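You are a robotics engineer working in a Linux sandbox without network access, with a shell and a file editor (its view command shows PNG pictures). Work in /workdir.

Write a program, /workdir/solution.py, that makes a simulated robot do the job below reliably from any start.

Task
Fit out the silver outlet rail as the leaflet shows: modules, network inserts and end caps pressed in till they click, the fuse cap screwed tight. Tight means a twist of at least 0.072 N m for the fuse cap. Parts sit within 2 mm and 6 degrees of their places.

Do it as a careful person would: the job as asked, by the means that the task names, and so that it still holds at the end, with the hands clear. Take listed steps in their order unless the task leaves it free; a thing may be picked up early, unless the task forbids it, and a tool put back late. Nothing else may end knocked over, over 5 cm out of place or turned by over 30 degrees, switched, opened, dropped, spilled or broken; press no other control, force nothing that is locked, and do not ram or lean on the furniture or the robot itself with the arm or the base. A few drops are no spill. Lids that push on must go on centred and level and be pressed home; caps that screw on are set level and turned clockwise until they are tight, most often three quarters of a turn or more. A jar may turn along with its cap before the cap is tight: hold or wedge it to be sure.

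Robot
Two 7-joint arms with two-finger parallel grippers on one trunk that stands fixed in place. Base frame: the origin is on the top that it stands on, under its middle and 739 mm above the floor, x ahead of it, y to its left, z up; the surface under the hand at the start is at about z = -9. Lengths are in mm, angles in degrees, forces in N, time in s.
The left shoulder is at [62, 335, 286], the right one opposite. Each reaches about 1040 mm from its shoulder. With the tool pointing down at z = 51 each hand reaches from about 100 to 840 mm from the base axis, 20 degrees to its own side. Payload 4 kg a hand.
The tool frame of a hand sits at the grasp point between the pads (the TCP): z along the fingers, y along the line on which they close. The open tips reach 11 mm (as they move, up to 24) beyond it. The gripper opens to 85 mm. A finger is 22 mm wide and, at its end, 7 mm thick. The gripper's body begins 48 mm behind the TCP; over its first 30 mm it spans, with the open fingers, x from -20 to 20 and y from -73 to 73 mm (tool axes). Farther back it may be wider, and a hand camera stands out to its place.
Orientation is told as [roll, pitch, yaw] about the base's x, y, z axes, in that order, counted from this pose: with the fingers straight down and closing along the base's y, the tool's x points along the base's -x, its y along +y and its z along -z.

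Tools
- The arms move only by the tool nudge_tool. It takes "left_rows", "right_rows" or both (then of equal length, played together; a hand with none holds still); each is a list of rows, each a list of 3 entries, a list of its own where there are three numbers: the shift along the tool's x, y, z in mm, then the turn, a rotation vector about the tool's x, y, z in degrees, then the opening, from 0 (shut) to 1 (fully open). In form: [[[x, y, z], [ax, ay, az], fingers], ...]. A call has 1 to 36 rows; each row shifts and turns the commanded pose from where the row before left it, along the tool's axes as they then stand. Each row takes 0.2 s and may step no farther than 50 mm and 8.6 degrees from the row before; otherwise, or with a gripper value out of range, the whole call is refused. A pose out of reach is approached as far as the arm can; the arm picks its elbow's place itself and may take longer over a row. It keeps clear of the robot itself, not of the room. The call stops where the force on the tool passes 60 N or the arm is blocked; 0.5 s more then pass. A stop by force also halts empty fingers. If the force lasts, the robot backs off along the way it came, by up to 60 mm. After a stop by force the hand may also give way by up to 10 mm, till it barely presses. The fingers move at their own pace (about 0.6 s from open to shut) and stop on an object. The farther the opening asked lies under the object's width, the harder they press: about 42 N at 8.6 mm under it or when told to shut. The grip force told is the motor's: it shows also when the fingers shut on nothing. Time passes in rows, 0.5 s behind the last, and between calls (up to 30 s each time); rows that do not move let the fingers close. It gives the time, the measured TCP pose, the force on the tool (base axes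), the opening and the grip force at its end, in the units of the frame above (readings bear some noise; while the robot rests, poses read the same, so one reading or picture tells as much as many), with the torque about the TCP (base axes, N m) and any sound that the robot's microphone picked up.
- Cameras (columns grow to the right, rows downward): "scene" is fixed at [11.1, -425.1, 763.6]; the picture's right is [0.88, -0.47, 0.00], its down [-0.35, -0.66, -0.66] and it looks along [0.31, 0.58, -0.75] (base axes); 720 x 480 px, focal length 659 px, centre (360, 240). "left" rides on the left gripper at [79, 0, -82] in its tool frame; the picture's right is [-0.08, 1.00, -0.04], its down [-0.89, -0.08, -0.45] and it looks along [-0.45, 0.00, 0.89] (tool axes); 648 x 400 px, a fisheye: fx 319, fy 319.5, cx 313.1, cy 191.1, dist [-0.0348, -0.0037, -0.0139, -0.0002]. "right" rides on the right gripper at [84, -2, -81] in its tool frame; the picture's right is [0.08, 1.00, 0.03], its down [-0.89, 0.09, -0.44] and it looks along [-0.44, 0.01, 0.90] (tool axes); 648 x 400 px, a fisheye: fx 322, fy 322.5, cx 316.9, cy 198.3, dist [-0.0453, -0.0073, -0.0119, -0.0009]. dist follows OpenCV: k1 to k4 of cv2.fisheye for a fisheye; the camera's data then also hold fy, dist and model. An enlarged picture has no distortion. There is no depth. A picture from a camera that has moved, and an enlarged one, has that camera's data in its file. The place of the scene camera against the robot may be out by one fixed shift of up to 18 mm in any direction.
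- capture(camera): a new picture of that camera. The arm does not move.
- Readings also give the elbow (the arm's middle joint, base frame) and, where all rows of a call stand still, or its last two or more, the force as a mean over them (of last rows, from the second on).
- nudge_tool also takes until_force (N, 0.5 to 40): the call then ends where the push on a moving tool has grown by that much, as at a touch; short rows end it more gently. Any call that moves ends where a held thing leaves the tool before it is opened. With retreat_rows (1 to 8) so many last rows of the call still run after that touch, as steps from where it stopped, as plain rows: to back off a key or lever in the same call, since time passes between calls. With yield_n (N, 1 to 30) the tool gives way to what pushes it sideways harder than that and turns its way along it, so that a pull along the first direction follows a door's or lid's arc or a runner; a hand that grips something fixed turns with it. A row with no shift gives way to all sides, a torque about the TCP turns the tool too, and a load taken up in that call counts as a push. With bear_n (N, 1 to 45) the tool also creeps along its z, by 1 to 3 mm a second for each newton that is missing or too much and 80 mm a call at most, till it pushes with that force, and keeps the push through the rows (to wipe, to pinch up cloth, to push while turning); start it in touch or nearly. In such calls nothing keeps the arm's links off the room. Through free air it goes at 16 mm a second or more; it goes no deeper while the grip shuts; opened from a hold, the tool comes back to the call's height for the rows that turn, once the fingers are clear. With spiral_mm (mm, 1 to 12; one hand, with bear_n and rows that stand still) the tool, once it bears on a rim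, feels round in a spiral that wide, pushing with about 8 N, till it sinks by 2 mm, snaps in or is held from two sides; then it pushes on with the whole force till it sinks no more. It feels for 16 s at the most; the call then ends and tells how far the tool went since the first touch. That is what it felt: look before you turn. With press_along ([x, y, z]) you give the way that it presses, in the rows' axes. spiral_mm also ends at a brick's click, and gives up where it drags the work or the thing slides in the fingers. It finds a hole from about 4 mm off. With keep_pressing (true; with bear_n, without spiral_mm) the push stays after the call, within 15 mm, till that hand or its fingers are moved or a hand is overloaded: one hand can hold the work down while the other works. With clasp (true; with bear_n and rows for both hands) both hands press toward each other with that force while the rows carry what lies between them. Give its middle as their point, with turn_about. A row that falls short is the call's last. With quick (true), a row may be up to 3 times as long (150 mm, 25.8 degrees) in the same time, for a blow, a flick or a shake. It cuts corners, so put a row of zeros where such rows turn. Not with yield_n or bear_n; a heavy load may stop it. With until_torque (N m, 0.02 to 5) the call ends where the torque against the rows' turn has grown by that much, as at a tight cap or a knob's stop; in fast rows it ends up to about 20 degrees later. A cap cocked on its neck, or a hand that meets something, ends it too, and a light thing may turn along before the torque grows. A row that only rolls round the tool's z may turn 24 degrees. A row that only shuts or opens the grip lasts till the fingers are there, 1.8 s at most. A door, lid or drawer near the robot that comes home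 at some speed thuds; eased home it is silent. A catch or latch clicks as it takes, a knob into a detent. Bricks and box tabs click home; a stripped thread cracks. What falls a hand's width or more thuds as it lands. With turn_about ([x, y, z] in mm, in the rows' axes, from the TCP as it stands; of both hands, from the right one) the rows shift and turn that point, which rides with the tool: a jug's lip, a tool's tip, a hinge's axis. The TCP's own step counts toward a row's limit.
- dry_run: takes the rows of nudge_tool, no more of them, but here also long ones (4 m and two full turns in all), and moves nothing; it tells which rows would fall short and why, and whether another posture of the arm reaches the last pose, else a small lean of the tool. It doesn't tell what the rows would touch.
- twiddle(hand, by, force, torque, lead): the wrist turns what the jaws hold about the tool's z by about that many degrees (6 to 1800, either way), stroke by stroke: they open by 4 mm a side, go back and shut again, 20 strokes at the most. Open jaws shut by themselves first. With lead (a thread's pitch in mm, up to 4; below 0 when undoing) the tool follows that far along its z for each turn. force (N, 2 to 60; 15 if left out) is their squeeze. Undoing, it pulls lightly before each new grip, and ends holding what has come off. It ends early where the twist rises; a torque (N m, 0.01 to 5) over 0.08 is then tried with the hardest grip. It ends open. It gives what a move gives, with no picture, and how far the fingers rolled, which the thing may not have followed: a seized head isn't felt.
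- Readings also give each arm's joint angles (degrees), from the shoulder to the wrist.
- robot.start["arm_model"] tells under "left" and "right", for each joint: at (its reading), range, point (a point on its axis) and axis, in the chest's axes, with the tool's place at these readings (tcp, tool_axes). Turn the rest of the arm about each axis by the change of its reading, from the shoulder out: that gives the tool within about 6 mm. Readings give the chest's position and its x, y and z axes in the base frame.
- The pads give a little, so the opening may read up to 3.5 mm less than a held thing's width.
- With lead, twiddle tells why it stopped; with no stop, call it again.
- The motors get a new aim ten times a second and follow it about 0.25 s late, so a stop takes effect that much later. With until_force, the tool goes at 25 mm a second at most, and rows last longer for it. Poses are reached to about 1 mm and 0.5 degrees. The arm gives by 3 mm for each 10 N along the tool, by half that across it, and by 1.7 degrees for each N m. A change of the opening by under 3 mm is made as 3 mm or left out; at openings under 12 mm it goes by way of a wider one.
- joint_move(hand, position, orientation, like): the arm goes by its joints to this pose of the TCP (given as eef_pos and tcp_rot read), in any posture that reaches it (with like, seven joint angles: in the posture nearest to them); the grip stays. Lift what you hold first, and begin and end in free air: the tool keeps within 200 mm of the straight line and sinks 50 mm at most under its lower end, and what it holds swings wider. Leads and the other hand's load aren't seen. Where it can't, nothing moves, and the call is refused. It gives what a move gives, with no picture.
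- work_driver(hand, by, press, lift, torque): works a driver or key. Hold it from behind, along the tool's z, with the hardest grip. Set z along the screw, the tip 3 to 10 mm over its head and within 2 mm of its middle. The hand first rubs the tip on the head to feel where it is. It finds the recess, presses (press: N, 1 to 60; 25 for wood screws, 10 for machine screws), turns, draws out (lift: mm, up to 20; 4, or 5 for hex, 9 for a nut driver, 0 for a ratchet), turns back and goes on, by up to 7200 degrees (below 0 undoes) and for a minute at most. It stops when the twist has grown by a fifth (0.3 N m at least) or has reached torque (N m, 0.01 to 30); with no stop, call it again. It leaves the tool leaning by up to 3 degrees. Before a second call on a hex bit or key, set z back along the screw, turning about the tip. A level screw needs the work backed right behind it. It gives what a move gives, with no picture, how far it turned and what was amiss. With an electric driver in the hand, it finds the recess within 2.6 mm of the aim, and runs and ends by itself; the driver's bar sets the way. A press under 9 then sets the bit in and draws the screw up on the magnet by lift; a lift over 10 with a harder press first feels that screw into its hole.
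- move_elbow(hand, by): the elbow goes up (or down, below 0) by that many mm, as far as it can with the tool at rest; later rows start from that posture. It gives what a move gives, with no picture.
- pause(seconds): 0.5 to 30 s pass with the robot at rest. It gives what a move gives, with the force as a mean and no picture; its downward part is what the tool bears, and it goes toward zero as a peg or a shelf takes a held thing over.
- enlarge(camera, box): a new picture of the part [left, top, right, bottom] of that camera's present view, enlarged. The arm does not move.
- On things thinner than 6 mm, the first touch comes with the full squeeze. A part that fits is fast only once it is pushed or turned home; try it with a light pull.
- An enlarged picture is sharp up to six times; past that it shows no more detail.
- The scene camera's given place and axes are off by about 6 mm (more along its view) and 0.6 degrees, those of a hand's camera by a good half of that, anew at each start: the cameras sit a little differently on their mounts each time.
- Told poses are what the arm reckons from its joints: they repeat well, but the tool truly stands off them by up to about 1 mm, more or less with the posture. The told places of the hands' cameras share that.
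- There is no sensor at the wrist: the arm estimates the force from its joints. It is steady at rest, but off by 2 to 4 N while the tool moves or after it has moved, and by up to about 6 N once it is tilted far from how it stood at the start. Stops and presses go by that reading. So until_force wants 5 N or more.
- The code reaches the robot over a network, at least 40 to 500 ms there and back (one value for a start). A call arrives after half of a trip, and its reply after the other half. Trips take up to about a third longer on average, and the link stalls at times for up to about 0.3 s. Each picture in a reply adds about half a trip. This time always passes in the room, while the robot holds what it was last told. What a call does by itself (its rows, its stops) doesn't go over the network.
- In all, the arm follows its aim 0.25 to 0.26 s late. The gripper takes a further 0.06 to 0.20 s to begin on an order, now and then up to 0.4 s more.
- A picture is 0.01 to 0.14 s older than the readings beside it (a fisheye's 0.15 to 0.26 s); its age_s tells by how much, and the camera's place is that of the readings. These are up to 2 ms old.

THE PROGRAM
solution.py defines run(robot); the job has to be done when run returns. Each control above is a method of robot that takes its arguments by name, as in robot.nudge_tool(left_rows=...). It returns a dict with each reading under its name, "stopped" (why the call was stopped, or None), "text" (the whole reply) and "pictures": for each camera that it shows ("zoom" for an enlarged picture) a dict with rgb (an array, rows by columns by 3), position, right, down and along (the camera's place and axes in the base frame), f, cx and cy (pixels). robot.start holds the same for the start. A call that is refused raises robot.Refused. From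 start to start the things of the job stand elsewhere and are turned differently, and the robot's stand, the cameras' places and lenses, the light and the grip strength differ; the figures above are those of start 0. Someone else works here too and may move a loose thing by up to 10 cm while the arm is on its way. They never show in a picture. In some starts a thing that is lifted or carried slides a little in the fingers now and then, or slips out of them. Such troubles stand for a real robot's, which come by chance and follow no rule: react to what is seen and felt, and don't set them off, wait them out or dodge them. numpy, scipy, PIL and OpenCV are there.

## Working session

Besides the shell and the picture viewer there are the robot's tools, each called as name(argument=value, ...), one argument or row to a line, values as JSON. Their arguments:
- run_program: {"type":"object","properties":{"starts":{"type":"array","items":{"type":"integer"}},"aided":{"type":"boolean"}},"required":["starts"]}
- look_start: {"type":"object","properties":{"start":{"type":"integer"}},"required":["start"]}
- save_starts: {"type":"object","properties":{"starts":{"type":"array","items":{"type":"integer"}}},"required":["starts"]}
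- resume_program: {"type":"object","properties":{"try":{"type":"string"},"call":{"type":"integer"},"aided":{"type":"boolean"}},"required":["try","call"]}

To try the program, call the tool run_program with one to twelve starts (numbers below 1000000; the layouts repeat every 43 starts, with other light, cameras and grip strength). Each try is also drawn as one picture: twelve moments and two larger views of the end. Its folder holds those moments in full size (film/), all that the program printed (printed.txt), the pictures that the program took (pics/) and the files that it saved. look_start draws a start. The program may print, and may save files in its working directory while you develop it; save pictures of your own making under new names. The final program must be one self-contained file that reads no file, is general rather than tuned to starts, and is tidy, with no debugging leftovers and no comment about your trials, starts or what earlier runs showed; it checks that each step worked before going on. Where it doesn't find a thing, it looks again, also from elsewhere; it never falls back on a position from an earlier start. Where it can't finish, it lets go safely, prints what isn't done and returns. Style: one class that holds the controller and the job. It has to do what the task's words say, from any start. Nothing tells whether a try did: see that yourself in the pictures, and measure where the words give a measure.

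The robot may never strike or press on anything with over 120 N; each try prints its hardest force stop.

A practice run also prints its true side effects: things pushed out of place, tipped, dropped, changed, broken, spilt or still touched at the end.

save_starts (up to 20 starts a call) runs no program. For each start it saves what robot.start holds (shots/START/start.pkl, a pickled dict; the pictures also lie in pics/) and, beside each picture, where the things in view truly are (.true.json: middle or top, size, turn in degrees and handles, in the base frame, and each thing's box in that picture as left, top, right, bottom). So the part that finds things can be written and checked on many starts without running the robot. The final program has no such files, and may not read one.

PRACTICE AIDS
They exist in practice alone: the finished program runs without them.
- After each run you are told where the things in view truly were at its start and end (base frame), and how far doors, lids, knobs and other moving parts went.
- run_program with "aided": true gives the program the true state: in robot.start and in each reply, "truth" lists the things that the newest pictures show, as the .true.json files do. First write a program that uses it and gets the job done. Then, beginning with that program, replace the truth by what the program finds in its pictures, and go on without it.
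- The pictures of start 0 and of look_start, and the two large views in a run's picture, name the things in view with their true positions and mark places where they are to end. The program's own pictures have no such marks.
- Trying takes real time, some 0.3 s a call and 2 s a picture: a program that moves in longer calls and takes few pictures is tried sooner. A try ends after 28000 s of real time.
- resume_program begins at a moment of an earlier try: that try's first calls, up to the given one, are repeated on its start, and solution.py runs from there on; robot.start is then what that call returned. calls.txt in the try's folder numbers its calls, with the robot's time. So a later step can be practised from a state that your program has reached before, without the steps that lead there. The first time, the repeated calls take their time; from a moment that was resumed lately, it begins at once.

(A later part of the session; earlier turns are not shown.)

```bash
cd /workdir && cat src/a_geometry.py src/e_room.py src/o_planning.py
```

```text
"""Fits out the outlet rail: eight modules, the fuse cap, two network inserts and two end caps."""
import contextlib
import itertools
import re
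from types import SimpleNamespace as Record

import cv2
import numpy as np
from scipy.optimize import linear_sum_assignment
from scipy.spatial import ConvexHull
from scipy.spatial.distance import cdist
from scipy.spatial.transform import Rotation

# ---------------------------------------------------------------------------------------------
# Poses are 4 x 4 matrices in the base frame. Lengths are in mm, angles in degrees.
# ---------------------------------------------------------------------------------------------

X, Y, Z = np.eye(3)
DOWN = np.diag([-1.0, 1.0, -1.0])
CORNERS = np.array(list(itertools.product((-1, 1), repeat=3)))


def unit(vector):
    return vector / (np.linalg.norm(vector, axis=-1, keepdims=True) + 1e-12)


def turn(vector):
    """The rotation matrix of a rotation vector."""
    return cv2.Rodrigues(np.radians(vector))[0]


def turn_of(matrix):
    """The rotation vector of a rotation matrix."""
    return Rotation.from_matrix(matrix).as_rotvec(degrees=True)


def angle_between(a, b):
    return float(np.degrees(np.arccos(np.clip(unit(a) @ unit(b), -1, 1))))


def heading(vector):
    return float(np.degrees(np.arctan2(vector[1], vector[0])))


def align(a, b):
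    """The smallest rotation that takes direction a to direction b."""
    return turn(unit(np.cross(a, b)) * angle_between(a, b))


def frame(place=(0, 0, 0), axes=np.eye(3)):
    pose = np.eye(4)
    pose[:3, :3], pose[:3, 3] = axes, place
    return pose


def inverse(pose):
    return frame(-pose[:3, 3] @ pose[:3, :3], pose[:3, :3].T)


def yawed(angle):
    return frame(axes=turn(Z * angle))


def shifted(pose, shift):
    return frame(pose[:3, 3] + shift, pose[:3, :3])


def apply(pose, points):
    return np.asarray(points) @ pose[:3, :3].T + pose[:3, 3]


def within(pose, points):
    return (np.asarray(points) - pose[:3, 3]) @ pose[:3, :3]


def apart(a, b):
    """The distance and the angle between two poses."""
    cosine = (np.trace(a[:3, :3].T @ b[:3, :3]) - 1) / 2
    return float(np.linalg.norm(a[:3, 3] - b[:3, 3])), float(np.degrees(np.arccos(np.clip(cosine, -1, 1))))


def tool_axes(yaw, tilt=0.0):
    """Fingers down, then leant about the closing line; a positive tilt raises the camera."""
    return turn(Z * yaw) @ DOWN @ turn(Y * tilt)


def box(low, high, pose=np.eye(4)):
    """A box as the pose of its middle and its half sizes."""
    low, high = np.asarray(low, float), np.asarray(high, float)
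    return pose @ frame((low + high) / 2), np.abs(high - low) / 2


def placed(boxes, pose):
    return [(pose @ middle, half) for middle, half in boxes]


def distance_to(boxes, points):
    """Each point's distance from the nearest box, below zero inside one."""
    poses, halves = (np.array(column, np.float32) for column in zip(*boxes))
    axes = poses[:, :3, :3].transpose(2, 0, 1)
    local = axes @ np.float32(points).reshape(-1, 3).T - (axes * poses[:, :3, 3]).sum(2, keepdims=True)
    out = np.abs(local) - halves.T[..., None]
    gaps = np.sqrt(np.square(np.maximum(out, 0)).sum(0)) + np.minimum(out.max(0), 0)
    return gaps.min(0).reshape(np.shape(points)[:-1])


def hidden(boxes, points, eye, grow=0.0):
    """Which points have a box between them and the eye."""
    covered = np.zeros(len(points), bool)
    for middle, half in boxes:
        start = within(middle, eye)
        way = within(middle, points) - start + 1e-9
        one, other = (-half - grow - start) / way, (half + grow - start) / way
        enters, leaves = np.minimum(one, other).max(1), np.maximum(one, other).min(1)
        covered |= (enters < leaves) & (enters < 1) & (leaves > 0)
    return covered


def least_gaps(ones, others, shifts, enough=6.0):
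    """For each shift of some boxes, their least gap from other boxes: below zero where they overlap."""
    a, b = np.array([one[0] for one in ones])[:, None], np.array([other[0] for other in others])[None]
    half_a, half_b = np.array([one[1] for one in ones])[:, None], np.array([other[1] for other in others])[None]
    axes_a, axes_b = np.broadcast_arrays(a[..., :3, :3].swapaxes(2, 3), b[..., :3, :3].swapaxes(2, 3))
    crossed = np.cross(axes_a[:, :, :, None], axes_b[:, :, None]).reshape(len(ones), len(others), 9, 3)
    tests = np.concatenate([axes_a, axes_b, unit(crossed + 1e-5)], 2).swapaxes(2, 3)
    spans = (half_a[:, :, None] @ np.abs(axes_a @ tests) + half_b[:, :, None] @ np.abs(axes_b @ tests))[:, :, 0]
    mean = shifts.mean(0)
    offsets = (((a - b)[:, :, None, :3, 3] + mean) @ tests)[:, :, 0]
    near = (np.abs(offsets) - spans).max(2) < enough + np.linalg.norm(shifts - mean, axis=1).max()
    gaps = np.abs((shifts - mean) @ tests[near] + offsets[near][:, None]) - spans[near][:, None]
    return gaps.max(2).min(0, initial=enough)


def lowest(boxes):
    return min(middle[2, 3] - np.abs(middle[2, :3]) @ half for middle, half in boxes)


def highest(boxes):
    return max(middle[2, 3] + np.abs(middle[2, :3]) @ half for middle, half in boxes)


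def poses_between(a, b, step, swing):
    """Evenly spaced poses that lead from one pose to another."""
    spin = turn_of(a[:3, :3].T @ b[:3, :3])
    count = int(max(apart(a, b)[0] / step, np.linalg.norm(spin) / swing)) + 1
    return [frame(a[:3, 3] + (b - a)[:3, 3] * share, a[:3, :3] @ turn(spin * share))
            for share in np.arange(1, count + 1) / count]


def fixtures(bench):
    """The bench, its walls, its shelf and brackets, the shirt beside the board, and the robot's stand.

    The bench's frame lies on its top, under the board's middle.
    """
    spans = [([-1500, -1200, -200], [900, 400, 0]), ([-1500, -41, 705], [900, 400, 800]),
             ([690, -900, 0], [900, 900, 1200]), ([-1500, 395, 0], [900, 600, 1200]),
             ([315, -160, 0], [580, 170, 28]), ([342, -150, 0], [570, 150, 95]), ([365, -120, 0], [560, 140, 145])]
    slope = bench @ frame([0, 20, 705], turn(X * -26))
    brackets = [box([x - 35, 0, 0], [x + 35, 460, 150], slope) for x in (-520, 520)]
    stand = [box([-500, -30, 0], [25, 30, 950]), box([0, -58, 0], [98, 58, 130]), box([0, -50, 770], [120, 50, 950])]
    stand += [box((SHOULDER - [50, 50, 290]) * side, (SHOULDER + [50, 50, 15]) * side) for side in MIRROR.values()]
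    return [box(low, high, bench) for low, high in spans] + brackets + stand
    # ----- Planning -----

    def pick_costs(self, part, start, hold):
        """For each place of a hold, what it costs to take a part that lies so, and the opening to come with."""
        key = start.tobytes(), id(hold)
        if key not in self.memo:
            tool, shifts = start @ frame(axes=hold.axes), hold.places @ start[:3, :3].T
            things, extras = self.things(part) + self.room, np.array([15, 9, 5.5])
            costs = np.array([tightness(room_for(tool, shifts, [hold.width, hold.width + extra], things)) + 8 / extra
                              for extra in extras])
            self.memo[key] = hold.costs + costs.min(0), hold.width + extras[costs.argmin(0)]
        return self.memo[key]

    def leave_costs(self, part, end, hold, seat):
        """For each place of a hold, what it costs to leave a part so, and whether the hold can press it home."""
        tool, shifts = end @ frame(axes=hold.axes), hold.places @ end[:3, :3].T
        things, openings = self.things(part) + self.room, [hold.width - 2, hold.width + LETTING_GO]
        home = tightness(room_for(tool, shifts, openings, things))
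        if not seat:
            return home, np.zeros(len(home), bool)
        firm = (hold.levers < 2.5) & (hold.areas > (0 if part.shape.round else 120)) & (tool[2, 2] < -0.98)
        home = np.where(firm, home, np.inf)
        short = 1 + tightness(room_for(tool, shifts + Z * (seat.stand - 1.5), openings, things))
        return np.minimum(home, short) + 6 * max(0.0, -tool[2, 0] - 0.55), home < short

    def reaches(self, hand, axes, point):
        """Whether an arm can come down to about a point with the tool's axes so."""
        key = hand, np.int32(np.round(axes * 20)).tobytes(), np.int32(point).tobytes()
        if key not in self.memo:
            tool = frame(point + 10 * Z - 28 * axes[:, 2], axes)
            self.memo[key] = len(self.postures(hand, descent(tool, 55), gripper_boxes(20))) > 0
        return self.memo[key]

    def rehearse(self, part, start, plan):
        """Adds to a plan the poses that its arm has to be ready for, and the cost of the arm's trouble."""
        take, leave, bare = start @ plan.grip, plan.end @ plan.grip, gripper_boxes(plan.opening)
        coming = [self.raised(pose, bare) for pose in approach(take)[:2]] + [take]
        going = self.route(take, descent(leave)[0], bare + placed(part.shape.boxes, inverse(plan.grip))) + [leave]
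        plan.poses = coming + going
        joints = self.postures(plan.hand, plan.poses, bare)
        if len(joints) > 1:
            plan.cost += self.strain(plan.hand, joints[0]) + 2 / len(joints) + len(going) / 40
            return
        plan.poses = coming
        joints, later = (self.postures(plan.hand, poses, bare) for poses in (coming, going[-2:]))
        trouble = self.strain(plan.hand, joints)[:, None] + cdist(joints * JOINT_COST, later * JOINT_COST) / 100
        plan.cost += 1 + trouble.min(initial=np.inf) + sum(1.5 / max(len(some), 1) for some in (joints, later))

    def plan_carry(self, part, start, ends, seat, limit):
        """The best way to take a part from one pose to one of some others, if any costs less than a limit."""
        options = [(lean_cost(start[:3, :3] @ hold.axes), hold) for hold in part.holds]
        options = [(cost + lean_cost(end[:3, :3] @ hold.axes), hold, end)
                   for cost, hold in options if cost < np.inf for end in ends]
        best = None
        for cost, hold, end in sorted((option for option in options if option[0] < limit),
                                      key=lambda option: option[0] + apart(start, option[2])[1] / 400):
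            if cost + 1.5 > limit or not spread_out(hold):
                continue
            taking, openings = self.pick_costs(part, start, hold)
            hands = [hand for hand in self.hands() if cost + taking.min() + 0.5 < limit and all(
                self.reaches(hand, pose[:3, :3] @ hold.axes, apply(pose, part.shape.middle)) for pose in (start, end))]
            if not hands:
                continue
            leaving, presses = self.leave_costs(part, end, hold, seat)
            index = np.argmin(taking + leaving)
            for hand in hands:
                misgivings = sum(0.7 * (hand == failed.hand) + (hold is failed.hold) for failed in part.failures)
                plan = Record(cost=cost + taking[index] + leaving[index] + 0.4 * (hand in self.parked) + misgivings,
                              hand=hand, hold=hold, grip=frame(hold.places[index], hold.axes), opening=openings[index],
                              end=end, seat=seat, presses=presses[index])
                if plan.cost + 0.5 < limit:
                    self.rehearse(part, start, plan)
                    if plan.cost < limit:
                        best, limit = plan, plan.cost - 0.25
        return best

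    def free_spots(self, part, toward):
        """Places where a part could be set down, on level ground in the open, best on the board and near a point."""
        inner, outer = ([box([-270 - rim, -130 - rim, -9], [270 + rim, 130 + rim, 9])] for rim in (-38, 45))
        grid = np.mgrid[-420:301:15, -240:181:15, 0:1].reshape(3, -1).T
        points = apply(self.board, grid[(distance_to(inner, grid) < 0) | (distance_to(outer, grid) > 0)] * self.scale)
        points[:, 2] = self.ground(points)
        openness = distance_to(self.things(part)[1:] + self.room[1:] + self.shunned, points + Z * 8)
        merit = np.minimum(openness, 100) - np.linalg.norm(points - toward, axis=1) / 6 + 4 * points[:, 2]
        spots = []
        for index in np.argsort(-merit):
            if openness[index] > part.shape.radius + 14 and points[index, 0] > 130 and all(
                    np.linalg.norm(points[index] - spot) > 90 for spot in spots):
                spots.append(points[index])
        return spots[:6]

    def plan_gain(self, part, start, seat, spots, limit):
        """A way to take a part to its seat, or else to set it down a quarter turn nearer to upright."""
        plan = self.plan_carry(part, start, equivalents(part.shape, self.rail @ frame(seat.place)), seat, limit)
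        for spot in spots if quarters_off(start) else ():
            ends = [end for rest in rests_at(part.shape, spot, quarters_off(start) - 1) for end in rest]
            plan = plan or self.plan_carry(part, start, ends, None, limit)
        return plan

    def plan_shift(self, part, seat, spots, limit):
        """A way to set a part down as it lies but in the open, where it can be got on with if it has a seat."""
        for spot in spots:
            rests = rests_at(part.shape, spot, quarters_off(part.pose))
            for ends in sorted(rests, key=lambda ends: min(apart(end, part.pose)[1] for end in ends)):
                plan = self.plan_carry(part, part.pose, ends, None, limit)
                if plan and (not seat or self.plan_gain(part, plan.end, seat, [spot], limit - 0.5)):
                    return plan
        return None

    def next_carry(self, part, seat):
        """What to carry next, and how: the part toward its seat, the part to a better place, or a neighbour away.

        Several easy carries are better than one awkward one.
        """
        self.memo = {}
        spots = self.free_spots(part, (part.pose[:3, 3] + apply(self.rail, seat.place)) / 2)
        for limit in LIMITS + part.shifts + 0.5 * len(part.failures):
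            plan = self.plan_gain(part, part.pose, seat, spots, limit)
            if plan:
                return part, plan
            plan = self.plan_shift(part, seat, spots, limit)
            if plan:
                part.shifts += 1
                return part, plan
        loose = [other for other in self.parts if other.known and not other.seat and other is not part]
        for other in sorted(loose, key=lambda other: apart(other.pose, part.pose)[0]):
            if apart(other.pose, part.pose)[0] < 100:
                away = [spot for spot in self.free_spots(other, self.board[:3, 3])
                        if np.linalg.norm(spot - part.pose[:3, 3]) > 110]
                plan = self.plan_shift(other, None, away, LIMITS[-1])
                if plan:
                    return other, plan
        part.known = False
        raise Setback('no hand can take it')
```

```bash
cd /workdir && cat src/c_vision.py
```

```text
# ---------------------------------------------------------------------------------------------
# Seeing: shapes are searched for by their edges, fitted to them, and judged by edges and colours.
# ---------------------------------------------------------------------------------------------

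def make_view(picture, camera=None, blind=()):
    """A picture with its camera's pose and the boxes that block its sight."""
    axes = Rotation.from_matrix(np.column_stack([picture[key] for key in ('right', 'down', 'along')]))
    told = frame(picture['position'], axes.as_matrix())
    return Record(rgb=picture['rgb'], camera=camera, told=told, pose=told, blind=list(blind), cache={},
                  grey=np.float32([80, 78, 70]), focal=np.array([picture['f'], picture.get('fy', picture['f'])]),
                  centre=np.array([picture['cx'], picture['cy']]) - 0.5, bend=picture.get('dist'))


def project(view, points):
    local = within(view.pose, points)
    if view.bend is None:
        return view.centre + view.focal * local[..., :2] / np.maximum(local[..., 2:], 1.0)
    angle = np.arctan2(np.linalg.norm(local[..., :2], axis=-1, keepdims=True), local[..., 2:]).clip(0, 1.3)
    bent = angle * (1 + sum(k * angle ** (2 * i + 2) for i, k in enumerate(view.bend)))
    return view.centre + view.focal * unit(local[..., :2]) * bent


def in_sight(view, points, screens=()):
    """Which points lie in the picture with nothing known in front of them."""
    pixels, eye = project(view, points), view.pose[:3, 3]
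    seen = ((pixels > 3) & (pixels < np.array(view.rgb.shape[1::-1]) - 4)).all(1)
    seen &= unit(points - eye) @ view.pose[:3, 2] > 0.55
    return seen & ~hidden(view.blind, points, eye) & ~hidden(screens, points, eye, -0.3)


def values_at(image, pixels):
    """The image's values at a two-dimensional array of pixel places."""
    return cv2.remap(image, np.float32(pixels), None, cv2.INTER_LINEAR, borderMode=cv2.BORDER_REPLICATE)


def sample(view, blur, pixels):
    """Values of the blurred picture in logarithmic brightness, so that edges count alike in light and shade."""
    level = max(0, round(2 * np.log2(blur / 0.8)))
    stride = 2 ** max(0, (level - 1) // 2)
    if level not in view.cache:
        blurred = cv2.GaussianBlur(np.float32(view.rgb), (0, 0), 0.8 * 2 ** (level / 2))[::stride, ::stride]
        view.cache[level] = np.uint16(np.log(blurred + 40) * 10000)
    return values_at(view.cache[level], pixels / stride) * np.float32(1e-4)


def facing_edges(shape, eye):
    """Which of a shape's edge points an eye (in the shape's frame) can see."""
    marks = (shape.normals[:, 0] == shape.normals[:, 1]).all(1, keepdims=True)
    front = np.einsum('ijk,ik->ij', shape.normals, unit(eye - shape.points)) > np.where(marks, 0.25, 0.02)
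    seen = np.where(shape.smooth, front[:, 0] != front[:, 1], front.any(1))
    return seen & ~hidden(shape.cores, shape.points, eye, -0.4)


def find_edges(shape, pose, view, reach, screens=()):
    """Looks across each visible edge of a shape, up to reach mm, for the edge in the picture.

    Gives the points, the directions in space in which they were tested, how far along these the
    picture's edges lie, how clear those are (0 to 1) and what length each point stands for.
    """
    eye = view.pose[:3, 3]
    points = apply(pose, shape.points)
    seen = facing_edges(shape, within(pose, eye)) & in_sight(view, points, screens)
    if seen.sum() < 4:
        return None
    points, tangents = points[seen], shape.tangents[seen] @ pose[:3, :3].T
    across = np.cross(unit(points - eye), tangents)
    lengths = shape.lengths[seen] * np.linalg.norm(across, axis=1)
    across, normals = unit(across), shape.normals[seen] @ pose[:3, :3].T
    outward = normals.sum(1)
    creases = (np.einsum('ijk,ik->ij', normals, eye - points) > 0).all(1, keepdims=True)
    bulge = np.where(creases, unit(outward), across * np.sign((across * outward).sum(1, keepdims=True)))
    points = points + shape.radii[seen, None] * (bulge - outward)
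    pixels = project(view, points)
    per_mm, along = project(view, points + across) - pixels, project(view, points + tangents) - pixels
    zoom = float(np.median(np.linalg.norm(per_mm, axis=1)))
    step = max(reach / 10, 0.5 / zoom)
    count = int(np.ceil(reach / step)) + 2
    offsets = np.arange(-count, count + 1) * step
    blur = max(0.8, 0.8 * step * zoom)
    line = pixels[:, None] + per_mm[:, None] * offsets[:, None]
    strips = [sample(view, blur, line + along[:, None] * aside) for aside in (-1, -0.5, 0, 0.5, 1)]
    profile = np.mean(strips, 0)
    change = profile[:, 2:] - profile[:, :-2]
    rising = (shape.bright[seen] @ pose[:3, :3].T * across).sum(1, keepdims=True)
    slope = np.linalg.norm(change, axis=2) / (2 * step * zoom) * (rising * change.sum(2) >= 0)
    skew = np.linalg.norm(strips[3] - strips[1], axis=2)[:, 1:-1]
    strength = slope * np.hypot(blur, 0.9) * 2.5
    peaks = (slope[:, 1:-1] >= slope[:, :-2]) & (slope[:, 1:-1] > slope[:, 2:])
    clear = np.maximum(strength - skew, 0)[:, 1:-1]
    clear = peaks * clear ** 2 / (clear ** 2 + 0.1 ** 2)
    best = (clear * np.exp(-(offsets[2:-2] / reach) ** 2)).argmax(1)
    rows = np.arange(len(points))
    before, at, after = (slope[rows, best + i] for i in range(3))
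    gaps = offsets[best + 2] + step * np.clip(0.5 * (after - before) / (2 * at - before - after + 1e-9), -1, 1)
    return Record(points=points, across=across, gaps=gaps, clear=clear[rows, best], lengths=lengths,
                  zoom=zoom, seen=seen)


def solve_robustly(blocks, founds, tolerance, spread, drift):
    """The step that best closes the found gaps, outliers aside; each unknown's spread draws it back."""
    step = np.zeros(len(spread))
    if not blocks:
        return step
    matrix, gaps = np.vstack(blocks), np.concatenate([found.gaps for found in founds])
    weights = np.concatenate([found.clear * found.lengths for found in founds])
    stiffness = 1 / np.square(spread)
    for width in (3, 2, 1, 1):
        trust = weights / (1 + ((gaps - matrix @ step) / (tolerance * width)) ** 2) ** 2 / (3 * tolerance) ** 2
        step = np.linalg.solve((matrix.T * trust) @ matrix + np.diag(stiffness),
                               (matrix.T * trust) @ gaps - stiffness * drift)
    return step


def motion_rows(found, pivot, axes=np.eye(3)):
    """How the found gaps close with a shift (mm) and a turn (degrees) about a pivot."""
    return np.hstack([found.across @ axes, np.radians(np.cross(found.points - pivot, found.across)) @ axes])


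def moved(pose, step, pivot):
    spin = turn(step[3:6])
    return frame(pivot + step[:3] + spin @ (pose[:3, 3] - pivot), spin @ pose[:3, :3])


def fit_pose(shape, pose, views, reaches, spread, axes=np.eye(3), screens=()):
    """Draws a shape onto the pictures' edges, and judges it there.

    spread tells how far it may well be off along and about the given axes. Each camera may be
    a little off too.
    """
    size = 6 + 3 * len(views)
    spread = np.concatenate([spread, np.full(size - 6, 0.3 if len(views) > 1 else 0.001)])
    drift, basis = np.zeros(size), np.kron(np.eye(2), axes)
    slack = drift[6:].reshape(-1, 3)
    for reach in reaches:
        pivot = apply(pose, shape.middle)
        blocks, founds = [], []
        for i, view in enumerate(views):
            found = find_edges(shape, shifted(pose, slack[i]), view, reach, screens)
            if found:
                block = np.zeros((len(found.gaps), size))
                block[:, :6] = motion_rows(found, pivot, axes)
                block[:, 6 + 3 * i:9 + 3 * i] = found.across
                blocks.append(block)
                founds.append(found)
        step = solve_robustly(blocks, founds, reach / 3, spread, drift)
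        drift += step
        pose = moved(pose, basis @ step[:6], pivot)
    eased = [Record(**{**vars(view), 'pose': shifted(view.pose, -shift)}) for view, shift in zip(views, slack)]
    return judge(shape, pose, eased, screens, reaches[-1])


def calibrate(shape, pose, scale, views, reaches, doubt):
    """Fits a level shape's pose and size together with how each camera sits off its told place.

    doubt is how many mm the shape's height may be off. Corrects the views' poses, and gives the
    shape's pose, its size and the cameras' corrections.
    """
    mounts = {view.camera: inverse(view.told) @ view.pose for view in views}
    columns = {camera: slice(7 + 6 * i, 13 + 6 * i) for i, camera in enumerate(mounts)}
    first = 7 + 6 * len(mounts)
    spread = np.array([30, 30, doubt, 0.03, 0.03, 3, 0.05] + [3, 3, 5, 0.4, 0.4, 0.4] * len(mounts)
                      + [0.3] * 3 * len(views))
    drift = np.zeros(len(spread))
    slack = drift[first:].reshape(-1, 3)
    for camera, mount in mounts.items():
        drift[columns[camera]] = *mount[:3, 3], *turn_of(mount[:3, :3])
    for reach in reaches:
        blocks, founds = [], []
        for i, view in enumerate(views):
            found = find_edges(scaled(shape, scale), shifted(pose, slack[i]), view, reach)
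            if found:
                block = np.zeros((len(found.gaps), len(spread)))
                block[:, :6] = motion_rows(found, pose[:3, 3])
                block[:, 6] = ((found.points - pose[:3, 3]) * found.across).sum(1)
                block[:, columns[view.camera]] = -motion_rows(found, view.pose[:3, 3], view.pose[:3, :3])
                block[:, first + 3 * i:first + 3 * i + 3] = found.across
                blocks.append(block)
                founds.append(found)
        step = solve_robustly(blocks, founds, reach / 3, spread, drift)
        drift += step
        pose, scale = moved(pose, step, pose[:3, 3]), scale * (1 + step[6])
        for camera, column in columns.items():
            mounts[camera] = mounts[camera] @ frame(step[column][:3], turn(step[column][3:]))
        for view in views:
            view.pose = view.told @ mounts[view.camera]
    return pose, scale, mounts


def edge_match(shape, pose, views, tolerance, screens=()):
    """The length of a shape's edges that the pictures bear out, and the length that they ought to show."""
    shown, due = 0.0, 0.0
    for view in views:
        found = find_edges(shape, pose, view, 2 * tolerance, screens)
        if found:
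            shown += found.lengths @ (found.clear * np.exp(-(found.gaps / tolerance) ** 2))
            due += found.lengths.sum()
    return shown, due


def colour_scores(view, samples, shade=0.0):
    """How well samples of a smoothed picture match each colour, measured against the board's grey."""
    red, green, blue = np.moveaxis(np.maximum(np.exp(samples) - 40, 0) / view.grey, -1, 0)
    warm, fresh, peak = red - (green + blue) / 2, 0.866 * (green - blue), np.maximum(np.maximum(red, green), blue)
    hue, brightness = np.degrees(np.arctan2(fresh, warm)), np.log(peak + 0.1) + shade
    vivid = np.clip(np.hypot(warm, fresh) / (peak + 0.15) * 7 - 0.8, 0, 1)
    scores = [vivid * np.exp(-np.square(np.square(((hue - middle + 180) % 360 - 180) / width)))
              for middle, width in HUES.values()]
    return scores + [(1 - vivid) * np.exp(-np.square((brightness - brightness.clip(*span)) / 0.25))
                     for span in SHADES.values()]


def colour_match(shape, pose, views, screens=()):
    """The area of a shape's faces that shows in the right colour, and the area that ought to."""
    shown, due = 0.0, 0.0
    points, normals = apply(pose, shape.spots), shape.facing @ pose[:3, :3].T
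    for view in views:
        eye = view.pose[:3, 3]
        areas = shape.patch * (normals * unit(eye - points)).sum(1)
        seen = (areas > 0.15 * shape.patch) & in_sight(view, points, screens)
        seen &= ~hidden(shape.cores, shape.spots, within(pose, eye), -0.4)
        if seen.any():
            samples = sample(view, 0.8, project(view, points[seen])[None])[0]
            scores = np.array(colour_scores(view, samples, 0.55 * (1 - normals[seen, 2].clip(0, 1))))
            shown += areas[seen] @ scores[shape.colours[seen], np.arange(seen.sum())]
            due += areas[seen].sum()
    return shown, due


def slot_doubt(shape, pose, views, screens=()):
    """What speaks against an end cap's pose: a sharp step across its top, or none across its slotted underside."""
    doubt = 0.0
    grid = np.stack(np.meshgrid(np.arange(-6, 6.1, 0.5), np.arange(-15, 16, 2), [0]), -1)[:, :, 0]
    for view, sense in itertools.product(views, (-1, 1)):
        points = apply(pose, grid + (1 + sense) * shape.middle)
        facing = sense * pose[:3, 2] @ unit(view.pose[:3, 3] - points.mean((0, 1)))
        if facing > 0.2 and in_sight(view, points[::3, ::6].reshape(-1, 3), screens).all():
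            profile = np.median(sample(view, 0.8, project(view, points)).mean(2), 0)
            step = np.ptp(profile[3:] - profile[:-3])
            doubt += 120 * (facing - 0.15) * np.clip(sense * (step - 0.11) / 0.08, 0, 1)
    return doubt


def judge(shape, pose, views, screens=(), tolerance=1.0):
    """A pose with the shares of its edges and colours that the pictures bear out, and its weight of evidence."""
    edges, edges_due = edge_match(shape, pose, views, tolerance, screens)
    faces, faces_due = colour_match(shape, pose, views, screens)
    doubt = slot_doubt(shape, pose, views, screens) if shape.slotted else 0.0
    edge_share, colour_share = edges / (edges_due + 10), faces / (faces_due + 10)
    return Record(pose=pose, edges=edge_share, colours=colour_share, credible=edge_share > 0.45 and colour_share > 0.5,
                  weight=edges - 0.4 * edges_due + 0.15 * (faces - 0.7 * faces_due) - doubt)
```

```bash
cd /workdir && ls runs | tail -15 && ls runs/042_start230 | head -30 && sed -n 1,12p runs/042_start230/calls.txt | cut -c1-250 && grep -c -i "snap\|click" runs/042_start230/calls.txt; cat chk.py; cat trace.py
```

```text
039_start226
039_start227
039_start228
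039_start229
040_start222
041_start222
042_start230
042_start231
042_start232
042_start233
042_start234
042_start235
042_start236
042_start265
044_start231
calls.txt
film
film.png
log.txt
pics
printed.txt
s0074.pkl
s0091.pkl
s0105.pkl
s0111.pkl
s0126.pkl
s0145.pkl
s0149.pkl
s0165.pkl
s0180.pkl
s0183.pkl
s0205.pkl
s0222.pkl
s0226.pkl
s0242.pkl
s0260.pkl
s0273.pkl
s0286.pkl
s0301.pkl
s0342.pkl
s0382.pkl
s0402.pkl
s0415.pkl
s0434.pkl
s0453.pkl
1 8.4 s joint_move
2 11.3 s joint_move
3 14.1 s joint_move
4 18.2 s nudge_tool
5 18.3 s enlarge
6 21.4 s joint_move
7 24.3 s joint_move
8 27.2 s joint_move
9 30.2 s joint_move
10 33.1 s joint_move
11 36.1 s joint_move
12 37.1 s nudge_tool
0
import sys,glob,re,collections
for d in sorted(glob.glob('runs/%s_*'%sys.argv[1])):
    t=open(d+'/log.txt').read(); L=t.split('\n')
    heard=collections.Counter(re.findall(r"heard: ([^']*)",t))
    print(d[5:],dict(heard),'twiddles',t.count(' twidd '),'rose',t.count('rose to the torque'),'plans',t.count('  plan '),'rock',len(re.findall('rows=32 bear',t)),'elbow',t.count(' move_ '),'leant',t.count('leant'),'refused',t.count('was refused'),'fuse steps',len(re.findall('== @\d+ fuse',t)))
    for i,l in enumerate(L):
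        if l.startswith(('!!','CRASH','HOOK')) and 'fitted out' not in l: print('    ',i+1,l[:140])
import pickle,time,sys
np.set_printoptions(precision=2,suppress=True,linewidth=200)
LOG=open('log.txt','w',buffering=1)
import builtins,traceback
def log(*a): builtins.print(*a,file=LOG)
_command=RailFitter.command
CALLS=[0]
def command(self,control,**a):
    h=a.get('hand') or ('left' if 'left_rows' in a else 'right' if 'right_rows' in a else getattr(self,'_h','left')); self._h=h
    f=sys._getframe(1); names=[]
    while f and len(names)<6:
        if f.f_code.co_name not in('play','steer','stay','<lambda>'): names.append(f.f_code.co_name)
        f=f.f_back
    CALLS[0]+=1
    opts={k:(len(v) if k.endswith('rows') else v) for k,v in a.items() if k not in('hand','position','orientation','like','press_along')}
    try: r=_command(self,control,**a)
    except Setback as e:
        log('#%d REFUSED'%CALLS[0],control,h,e,np.round(a.get('like',0)),self.joints(h).round()); raise
    l=self.state
    extra=[x.split("; the commanded")[0].replace("the force on the tool changed by as much as was asked","touch")[:200] for x in l['text'].split('\n') if not x.startswith(('time','left_','right_','chest','left joints','right joints','stops so far','hardest'))]
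    log('#%d %.0fs'%(CALLS[0],l['time']),'<'.join(names[:2]),control[:5],h[0],*['%s=%s'%(k.replace('left_','').replace('right_',''),v) for k,v in opts.items()],l[h+'_eef_pos'],l[h+'_tcp_rot'],'F',l[h+'_contact_force'],'op',l[h+'_opening'],
        *(['q',self.joints(h).round().astype(int),'dq %.0f'%abs(self.joints(h)-a['like']).max()] if 'like' in a else []),*(['T',l[h+'_torque']] if control=='twiddle' or 'until_torque' in a else []),extra or '')
    return r
RailFitter.command=command
def true_board(T):
    bd=[t for t in T if 'board' in t['name']][0]; s=bd['size'][0]/540
    return frame([*bd['centre'][:2],bd['foot_top_z'][0]+6*s],turn(Z*bd['yaw'])),s
def kind_of(name):
    if 'end cap' in name: return 'end cap'
    if 'insert' in name: return 'insert'
    if name=='fuse cap': return name
    if 'module' in name: return name.split()[0]
class Spy:
    def __init__(s,r): s.r=r; s.start=r.start; s.Refused=r.Refused; s.n=0; s.truth=[]
    def __getattr__(s,k):
        def call(**a):
            o=getattr(s.r,k)(**a); s.n+=1
            if k=='enlarge': s.truth=o.get('truth') or []
            return o
        return call
def tr(self,kind,c):
    T=[t for t in self.robot.truth if kind_of(t['name'])==kind or t['name']==kind]
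    if not T: return ''
    t=min(T,key=lambda t:np.linalg.norm(t['centre']-c)); return 'err %s tilt %s yaw %s'%((c-t['centre']).round(1),t['tilt'],t['yaw'])
def wrap(name,after=None,before=None):
    f=getattr(RailFitter,name)
    def g(self,*a,**k):
        try: b=before(self,*a) if before else None
        except Exception as e: b=None; log('HOOK',name,repr(e))
        o=f(self,*a,**k)
        try:
            if after: after(self,o,b,*a)
        except Exception as e: log('HOOK',name,repr(e))
        return o
    g.__code__=g.__code__.replace(co_name='play'); setattr(RailFitter,name,g)
_judge=judge; LAST=[]
def judge(*a,**k):
    o=_judge(*a,**k); LAST.append(o); del LAST[:-20]; return o
def js(n=4): return ' '.join('%.2f/%.2f/%d'%(j.edges,j.colours,j.weight) for j in LAST[:n])
clear=lambda *a:LAST.clear()
wrap('resight',lambda s,o,b,p,v:log('  @%d resight'%s.robot.n,p.kind,js(),'moved %.1f %.1f'%differing(p.shape,p.pose,o.pose),'tilt %.0f'%angle_between(Z,o.pose[:3,2]),tr(s,p.kind,apply(o.pose,p.shape.middle))),clear)
wrap('grip_seen',lambda s,o,b,h,p,g,v:log('  @%d grip'%s.robot.n,p.kind,js(3),len(LAST),'best %.2f'%max(j.edges for j in LAST),'d',(apply(inverse(o),p.shape.middle)-apply(inverse(g),p.shape.middle)).round(1),turn_of(o[:3,:3].T@g[:3,:3]).round(1),tr(s,p.kind,apply(s.tool(h)@inverse(o),p.shape.middle))),clear)
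wrap('refit_rail',lambda s,o,b,*a:log('  @%d rail'%s.robot.n,js(2),'d',within(b,s.rail[:3,3]).round(1),'yaw %.2f'%heading(s.rail[:3,0]),tr(s,'outlet rail',apply(s.rail,Z*17*s.scale))),lambda s,*a:(clear(),s.rail.copy())[1])
wrap('next_carry',lambda s,o,b,*a:log('  plan %.0fs'%(time.process_time()-b),o[0].kind,o[1].hand,'seat' if o[1].seat else 'detour','press' if o[1].presses else '','w %.0f cost %.1f'%(o[1].hold.width,o[1].cost),'lean %.0f>%.0f'%tuple(angle_between((p@o[1].grip)[:3,2],-Z) for p in (o[0].pose,o[1].end)),'tilt %.0f>%.0f'%tuple(angle_between(p[:3,2],Z) for p in (o[0].pose,o[1].end))),lambda *a:time.process_time())
wrap('line_up',lambda s,o,b,p,pl:log('  home',o[:3,3].round(1),'mouth %.1f'%(o[2,3]+pl.seat.entry)))
wrap('come_over',lambda s,o,b,*a:log('  home',o[1][:3,3].round(1)))
wrap('spot',lambda s,o,b,*a:log('  @%d spot %.0fs'%(s.robot.n,time.process_time()-b[1]),*['%s %s t%.0f%s;'%(p.kind,apply(p.pose,p.shape.middle).round().astype(int),angle_between(Z,p.pose[:3,2]),'' if p.certain else '?') if p.known else p.kind+' NONE;' for p in b[0]]),lambda s,*a:([p for p in s.parts if not(p.known or p.seat)],time.process_time()))
def snap(s,seat):
    import resource; log('== @%d'%s.robot.n,seat.kind,'%.0fs'%s.state['time'],*(['%dMB'%(resource.getrusage(0).ru_maxrss/1e3)] if seat.kind=='end cap' else []))
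    d={k:v for k,v in vars(s).items() if k not in('robot','attainable','state','parts','memo')}
    d['parts']=[Record(**{k:v for k,v in vars(p).items() if k not in('holds','shape','failures')},failures=[]) for p in s.parts]; d.pop('bare_rail')
    d['state']={k:v for k,v in s.state.items() if k not in('pictures','truth')}
    pickle.dump(cvt(d),open('s%04d.pkl'%s.robot.n,'wb'))
def cvt(d): return d
wrap('advance',None,snap)
VIEWS=[]
def keep(s,v,b,*a):
    VIEWS.append((s.robot.n,v.camera,v.told,v.pose,v.grey,v.blind,s.tool(v.camera),s.opening(v.camera),s.robot.truth)); pickle.dump(VIEWS,open('views.pkl','wb'))
wrap('photo',keep)
_print=print
def print(*a): log('!!',*a)
def run(robot):
    try: RailFitter(Spy(robot)).fit_out()
    except BaseException as e: log('CRASH',traceback.format_exc(limit=-4)); builtins.print('CRASH',repr(e)[:100])
```

```bash
cd /workdir && cat src/b_shapes.py src/f_holds.py
```

```text
# ---------------------------------------------------------------------------------------------
# The kit's shapes, at size 1. A part stands on z = 0 as it does in the rail, x along the rail.
# ---------------------------------------------------------------------------------------------

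HUES = {'red': (1, 21), 'rocker': (13, 21), 'orange': (25, 21), 'brass': (43, 21), 'yellow': (48, 19),
        'green': (130, 30), 'teal': (184, 25), 'blue': (221, 23)}
SHADES = {'white': (0.6, 1.5), 'silver': (0.3, 1.5), 'grey': (0.05, 0.35), 'black': (-2.0, -0.3)}
COLOURS = [*HUES, *SHADES]
DARK = ('black', 'grey', 'fuse cap')
BOARD_TINT = np.float32([1.06, 1, 1])
PITCHES = {'black': 30, 'grey': 30, 'white': 45, 'red': 45, 'green': 30, 'yellow': 30, 'teal': 45}
HOSTS = {'fuse cap': 'grey', 'insert': 'teal'}
BAYS = [(-135, 30), (-105, 30), (-67.5, 45), (-22.5, 45), (22.5, 45), (60, 30), (90, 30), (127.5, 45)]
TONGUES = (-161.8, 161.8)
RAIL_ON_BOARD = np.array([0.0, -75.0, 0.0])
PLAN_ON_LEAFLET, PLAN_SCALE = np.array([134.0, 44.5, 0.0]), 0.357
BOARD_THICKNESS, RAIL_HEIGHT, MODULE_HEIGHT, MODULE_BODY = 6.0, 34.0, 33.0, 22.3


def oblong(width, depth, x=0.0, y=0.0):
    return np.array([[1, 1], [-1, 1], [-1, -1], [1, -1]]) * [width / 2, depth / 2] + [x, y]


def disc(diameter, x=0.0, y=0.0):
    angles = np.linspace(0, 2 * np.pi, 24, endpoint=False)
    return np.stack([np.cos(angles), np.sin(angles)], 1) * diameter / 2 + [x, y]


def make_shape(solids, marks=(), spacing=2.5, rounding=0.0):
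    """Sample points along a thing's edges and on its faces, and the boxes that it fills.

    A solid is (colour, lower outline, its height, upper outline, its height). A mark is an
    opening or a print on a face: (colour, outline, height, 1 if it looks up or else -1).
    A silver top is known to be brighter than what lies beside it. rounding is the edges' radius.
    """
    edges, faces, boxes, cores = [], [], [], []

    def ring(outline, height):
        return np.column_stack([outline, np.full(len(outline), height)])

    def steps(length):
        count = max(1, round(length / spacing))
        return (np.arange(count) + 0.5) / count

    def add_edge(a, b, one, other, smooth=False, bright=0):
        length, tangent = np.linalg.norm(b - a), unit(b - a)
        rest = [*tangent, *one, *other, *np.cross(Z, tangent) * bright, smooth, length / len(steps(length)),
                rounding * (abs(one @ other) < 0.1)]
        edges.extend([*(a + (b - a) * t), *rest] for t in steps(length))

    def inside(outline, point):
        return cv2.pointPolygonTest(np.float32(outline), (float(point[0]), float(point[1])), True)

    def add_face(colour, outline, height, normal, skipped):
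        low, size = outline.min(0), np.ptp(outline, axis=0)
        for u, v in itertools.product(steps(size[0]), steps(size[1])):
            point = low + size * [u, v]
            if inside(outline, point) > 0.8 and all(
                    inside(mark[1], point) < -0.8 for mark in skipped if abs(mark[2] - height) < 1):
                faces.append([*point, height, *normal, COLOURS.index(colour)])

    for colour, lower, foot, upper, top in solids:
        low, high = ring(lower, foot), ring(upper, top)
        sides = unit(np.cross(np.roll(low, -1, 0) - low, high - low))
        for i, side in enumerate(sides):
            j = (i + 1) % len(sides)
            add_edge(low[i], low[j], side, -Z)
            add_edge(high[i], high[j], side, Z, bright=colour == 'silver')
            if top - foot > 3.5:
                add_edge(low[i], high[i], side, sides[i - 1], len(sides) > 4)
                for u, v in itertools.product(steps(np.linalg.norm(low[j] - low[i])), steps(top - foot)):
                    point = low[i] + (low[j] - low[i]) * u + (high[i] - low[i]) * v
                    faces.append([*point, *side, COLOURS.index(colour)])
        add_face(colour, lower, foot, -Z, marks)
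        add_face(colour, upper, top, Z, marks)
        corners = np.vstack([low, high])
        boxes.append(box(corners.min(0), corners.max(0)))
        narrow = np.minimum(np.ptp(low, axis=0), np.ptp(high, axis=0))[:2] / 2
        for share in ([1, 1],) if len(sides) == 4 else ([0.92, 0.38], [0.7, 0.7], [0.38, 0.92]):
            cores.append((boxes[-1][0], np.append(narrow * share, boxes[-1][1][2])))
    for index, (colour, outline, height, facing) in enumerate(marks):
        corners = ring(outline, height)
        for a, b in zip(corners, np.roll(corners, -1, 0)):
            add_edge(a, b, Z * facing, Z * facing, bright=-(colour == 'silver'))
        if colour:
            add_face(colour, outline, height, Z * facing, marks[index + 1:])

    edges, faces = np.array(edges, float), np.array(faces, float)
    faces = faces[distance_to(cores, faces[:, :3] + faces[:, 3:6] * 0.6) > 0]
    low, high = edges[:, :3].min(0), edges[:, :3].max(0)
    return Record(points=edges[:, :3], tangents=edges[:, 3:6], normals=edges[:, 6:12].reshape(-1, 2, 3),
                  bright=edges[:, 12:15], smooth=edges[:, 15] > 0, lengths=edges[:, 16], radii=edges[:, 17],
                  spots=faces[:, :3], facing=faces[:, 3:6], colours=faces[:, 6].astype(int), boxes=boxes,
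                  cores=cores, patch=spacing ** 2, round=len(solids[0][1]) > 4, middle=(low + high) / 2,
                  radius=float(np.linalg.norm(high - low)) / 2, slotted=any(mark[3] < 0 for mark in marks),
                  corners=np.vstack([ring(*pair) for solid in solids for pair in (solid[1:3], solid[3:5])]))


def prism(colour, outline, foot, top):
    return colour, outline, foot, outline, top


def tapered(colour, width, depth, chamfer, top):
    """A block with chamfered lower edges."""
    return [(colour, oblong(width - 2 * chamfer, depth - 2 * chamfer), 0, oblong(width, depth), chamfer),
            prism(colour, oblong(width, depth), chamfer, top)]


def part_shape(kind):
    """An end cap, an insert, the fuse cap, or the module of that colour."""
    if kind == 'end cap':
        return make_shape([prism('blue', oblong(18.4, 52), 0, 40.9)], [(None, oblong(9.6, 38.4), 0, -1)], 2.5, 1.6)
    if kind == 'insert':
        port = [('black', oblong(12, 13), 21.5, 1), (None, oblong(7.5, 2.6), 21.5, 1)]
        return make_shape(tapered('orange', 15, 17, 1.2, 21.5), port, 1.8)
    if kind == 'fuse cap':
        return make_shape([prism('brass', disc(9.1), 0, 11.7), prism('black', disc(23), 11.7, 26.7)], (), 2, 0.9)
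    solids = tapered(kind, PITCHES[kind] - 4.8, 43.3, 1.85, MODULE_BODY)
    solids.append(prism(kind, oblong(PITCHES[kind] - 0.8, 51.7), MODULE_BODY, MODULE_HEIGHT))
    if kind == 'black':
        solids.append(prism('rocker', oblong(14, 26), MODULE_HEIGHT, 36))
    marks = {'black': [], 'grey': [(None, disc(10.4))], 'white': [(None, disc(37.8))], 'red': [('red', disc(37.8))],
             'green': [(None, oblong(13.7, 6.2, 0, y)) for y in (-10.35, 10.35)], 'yellow': [(None, oblong(7.9, 17.6))],
             'teal': [(None, oblong(15.8, 17.7, 0, y)) for y in (-11.5, 11.5)]}[kind]
    return make_shape(solids, [(colour, outline, MODULE_HEIGHT, 1) for colour, outline in marks])


def rail_shape(y=0.0, beside=(), spacing=3.5):
    """The rail with its bays and the two tongues that take the end caps."""
    solids = [prism('silver', oblong(303.8, 51.4, 0, y), 0, RAIL_HEIGHT), *beside]
    for x in TONGUES:
        solids += [prism('silver', oblong(8, 36, x, y), 3, 23.1),
                   ('silver', oblong(8, 36, x, y), 23.1, oblong(5.6, 33.6, x, y), 24.3)]
    bays = [('silver', oblong(pitch - 3.8, 44.6, x, y), RAIL_HEIGHT, 1) for x, pitch in BAYS]
    return make_shape(solids, bays, spacing)


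def board_shape():
    """The board, whose top is at z = 0, with the rail on it."""
    return rail_shape(RAIL_ON_BOARD[1], [prism('grey', oblong(540, 260), -BOARD_THICKNESS, 0)], 9)


def board_boxes():
    """The board itself, the fuse cap's stand and the rail's two holders."""
    spans = [([-270, -130, -BOARD_THICKNESS], [270, 130, 0]), ([107, 82, 0], [143, 118, 12])]
    return [box(*span) for span in spans + [([110 * side, -112, 0], [182 * side, -38, 12]) for side in (-1, 1)]]


def leaflet_shape():
    """The sheet's lowest row of panels, from the middle of its lower edge, with the rail as seen from above."""
    prints = [oblong(134.3, 88, x, 51) for x in (-134.3, 134.3)] + [oblong(122, 18.4, *PLAN_ON_LEAFLET[:2])]
    sheet = prism('white', oblong(420, 95, 0, 47.5), -3, 0)
    return make_shape([sheet], [(None, outline, 0, 1) for outline in prints], 8)


def enlarged(boxes, factor):
    return [(frame(middle[:3, 3] * factor), half * factor) for middle, half in boxes]


def scaled(shape, factor):
    larger = Record(**vars(shape))
    for name in ('points', 'lengths', 'spots', 'middle', 'radius', 'corners'):
        setattr(larger, name, getattr(shape, name) * factor)
    larger.boxes, larger.cores = enlarged(shape.boxes, factor), enlarged(shape.cores, factor)
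    return larger


def joined(shape, additions):
    """A shape with others added to it, each at its place."""
    whole = Record(**vars(shape))
    for other, place in additions:
        for name in ('points', 'tangents', 'normals', 'bright', 'smooth', 'lengths', 'radii', 'spots', 'facing',
                     'colours'):
            added = getattr(other, name) + place if name in ('points', 'spots') else getattr(other, name)
            setattr(whole, name, np.concatenate([getattr(whole, name), added]))
        whole.boxes = whole.boxes + placed(other.boxes, frame(place))
        whole.cores = whole.cores + placed(other.cores, frame(place))
    return whole


def seats_for(order, scale):
    """The leaflet's steps: the kind of part, its place on the rail, the heights above that place at which
    it enters and at which it stands by itself, and how far aside it keeps on its way down to there."""
    top = RAIL_HEIGHT + MODULE_HEIGHT - MODULE_BODY
    along = {kind: x for kind, (x, _) in zip(order, BAYS)}
    steps = [(kind, [x, 0, RAIL_HEIGHT - MODULE_BODY], MODULE_BODY, 9, 0) for kind, (x, _) in zip(order, BAYS)]
    steps.append(('fuse cap', [along['grey'], 0, top - 9.7], 9.7, 4, 0))
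    steps += [('insert', [along['teal'], y, top - 11], 11, 5.5, 0) for y in (-11.5, 11.5)]
    steps += [('end cap', [x, 0, 3], 21.3, 9, 2.5 * np.sign(x)) for x in TONGUES]
    return [Record(kind=kind, place=np.multiply(place, scale), entry=entry * scale, stand=stand * scale,
                   aside=X * aside, done=False, presses=0) for kind, place, entry, stand, aside in steps]


def resting_poses(shape):
    """A part as it rests over the origin: upright, on either side, and upside down."""
    planes = ConvexHull(shape.corners - shape.middle).equations
    poses = []
    for down in (-Z, X, Y, Z):
        plane = planes[np.argmax(planes[:, :3] @ down / -planes[:, 3])]
        axes = DOWN if down[2] > 0 else align(plane[:3], -Z)
        poses.append(frame(-plane[3] * Z - axes @ shape.middle, axes))
    return poses


def levelled(shape, pose):
    """A part's pose made to rest flat, or None if it is too far from that."""
    up, ups = pose[2, :3], [rest[2, :3] for rest in resting_poses(shape)]
    ups = [turn(Z * spin) @ other for other in ups
           for spin in ([heading(up) - heading(other)] if shape.round else [0, 180])]
    spin = turn_of(align(pose[:3, :3] @ max(ups, key=lambda other: other @ up), Z))
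    return moved(pose, np.append(np.zeros(3), spin), apply(pose, shape.middle)) if np.linalg.norm(spin) < 6 else None


def quarters_off(pose):
    """How many quarter turns a part is from upright."""
    return round(angle_between(pose[:3, 2], Z) / 90)


def equivalents(shape, pose):
    """The poses in which a part is the same as in this one."""
    return [pose @ yawed(yaw) for yaw in range(0, 360, 30 if shape.round else 180)]


def rests_at(shape, spot, quarters):
    """The ways in which a part can rest on a spot, so many quarter turns from upright: each with its equivalents."""
    rests = resting_poses(shape)
    sweep = 360 if quarters == 1 else 30 if shape.round else 180
    return [equivalents(shape, shifted(yawed(yaw) @ rest, spot)) for yaw in range(0, sweep, 30)
            for rest in (rests[:1], rests[1:2 if shape.round else 3], rests[3:])[quarters]]


def look_alikes(shape, pose):
    """A pose of a part, and those in which it has nearly the same outline."""
    sides = np.ptp(shape.corners, axis=0)
    squarish = not shape.round and abs(sides[0] / sides[1] - 1) < 0.2
    return [pose @ frame(shape.middle, flip @ turn(Z * yaw)) @ frame(-shape.middle)
            for yaw in ((0, 90) if squarish else (0,)) for flip in (np.eye(3), DOWN)]


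def differing(shape, a, b):
    """The distance and the angle between two poses of a part, which is alike when turned half round."""
    angle = angle_between(a[:3, 2], b[:3, 2]) if shape.round else min(
        apart(a @ yawed(yaw), b)[1] for yaw in (0, 180))
    return float(np.linalg.norm(apply(a, shape.middle) - apply(b, shape.middle))), angle

# ---------------------------------------------------------------------------------------------
# Holds. A hold is a pair of a part's faces and the tool's axes in the part's frame.
# ---------------------------------------------------------------------------------------------

PAD_WIDTH, LEAST_GAP, LETTING_GO, TIGHT = 22.0, 1.3, 6.0, 0.1
LIMITS = np.array([6.5, 9.0, 20.0])
LEANS = (0, 10, 20, 30, 35, 40, 45, 50, 55, 60, 70, 80)


def holds_of(kind, shape):
    """The holds that a part offers. The switch is never taken by its rocker."""
    blocks = [(middle[:3, 3], half) for middle, half in shape.boxes if half[2] > 4]
    if shape.round:
        faces = [(blocks[1][0], blocks[1][1] * [0.45, 1, 1], 1)]
    else:
        faces = [(centre, half, axis) for centre, half in blocks for axis in (0, 1)]
    if kind != 'black':
        faces.append((shape.middle, np.append(blocks[0][1][:2], shape.middle[2]), 2))
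    holds = []
    for (centre, half, axis), spin, quarter, lean, sense in itertools.product(
            faces, range(0, 180, 30) if shape.round else [0], range(0, 360, 90), LEANS, (-1, 1)):
        closing = np.eye(3)[axis]
        along = turn(closing * (quarter + lean)) @ np.roll(closing, 1)
        axes = turn(Z * spin) @ np.column_stack([np.cross(sense * closing, along), sense * closing, along])
        holds.append(Record(face=frame(centre, turn(Z * spin)), extent=half * (1 - closing), width=2 * half[axis],
                            axes=axes, wider=[other for other in shape.boxes if other[1][axis] > half[axis] + 0.5],
                            places=None))
    return holds


def spread_out(hold):
    """Works out where the TCP may be in a hold, how much of the part the pads then touch, and how poor that is."""
    def lattice(margin):
        counts = (hold.extent > 0) * np.round((hold.extent + margin) / 1.5)
        return apply(hold.face, 1.5 * np.mgrid[tuple(slice(-count, count + 1) for count in counts)].reshape(3, -1).T)

    if hold.places is None:
        aside, _, along = hold.axes.T
        face, tips = lattice(-0.75), lattice(5)
        tips = tips[(np.abs((tips - hold.face[:3, 3]) @ aside) < 16) & (tips @ along < (face @ along).min() + 30)]
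        touching = np.abs(face @ aside - (tips @ aside)[:, None]) < PAD_WIDTH / 2
        touching = touching * np.clip(((tips @ along)[:, None] - face @ along) / 1.5 + 0.5, 0, 1)
        areas, places = touching.sum(1) * 1.5 ** 2, tips - along * tip_reach(hold.width)
        good = areas > 50
        if hold.wider:
            good &= least_gaps(placed(gripper_boxes(hold.width), frame(axes=hold.axes)), hold.wider, places) > 2
        hold.places, hold.areas = places[good], areas[good]
        hold.levers = np.linalg.norm((touching[good] @ face[:, :2]), axis=1) / touching[good].sum(1)
        hold.costs = 150 / hold.areas + 0.08 * hold.levers + 0.02 * np.abs((tips[good] - hold.face[:3, 3]) @ aside)
    return len(hold.places) > 0


def lean_cost(axes):
    """How awkward it is to work with the tool's axes so; a camera that hangs low sees poorly."""
    lean = angle_between(axes[:, 2], -Z)
    return np.inf if lean > 63 or abs(axes[2, 1]) > 0.4 else lean / 90 + (lean / 70) ** 3 + max(0.0, -axes[2, 0]) / 3


def way_up(tool):
    """The upward direction in which open fingers pass a part's sides."""
    return unit(Z - tool[2, 1] * tool[:3, 1])


def descent(tool, height=40.0):
    return [shifted(tool, way_up(tool) * height), tool]


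def rolling(tool, angle):
    return [tool @ yawed(angle * share) for share in (0, 0.5, 1)]


def approach(tool):
    """The poses by which a hand comes down to a part. From the first, its camera sees past the fingers."""
    above, tool = descent(tool)
    return [shifted(above, -70 * max(0.0, tool[2, 0]) * unit(tool[:3, 2] * [1, 1, 0])), above, tool]


def room_for(tool, shifts, openings, things):
    """For each shift of a tool's pose, the hand's least gap from things as it comes down to there."""
    hand = [(middle, half + (2.5 if index > 1 else 0)) for opening in openings
            for index, (middle, half) in enumerate(gripper_boxes(opening))]
    return np.min([least_gaps(placed(hand, tool), things, shifts + way_up(tool) * lift) for lift in (0, 12)], 0)


def tightness(gaps):
    return np.where(gaps < LEAST_GAP, np.inf, 2 / np.clip(gaps, LEAST_GAP, 4) - 0.5)
```

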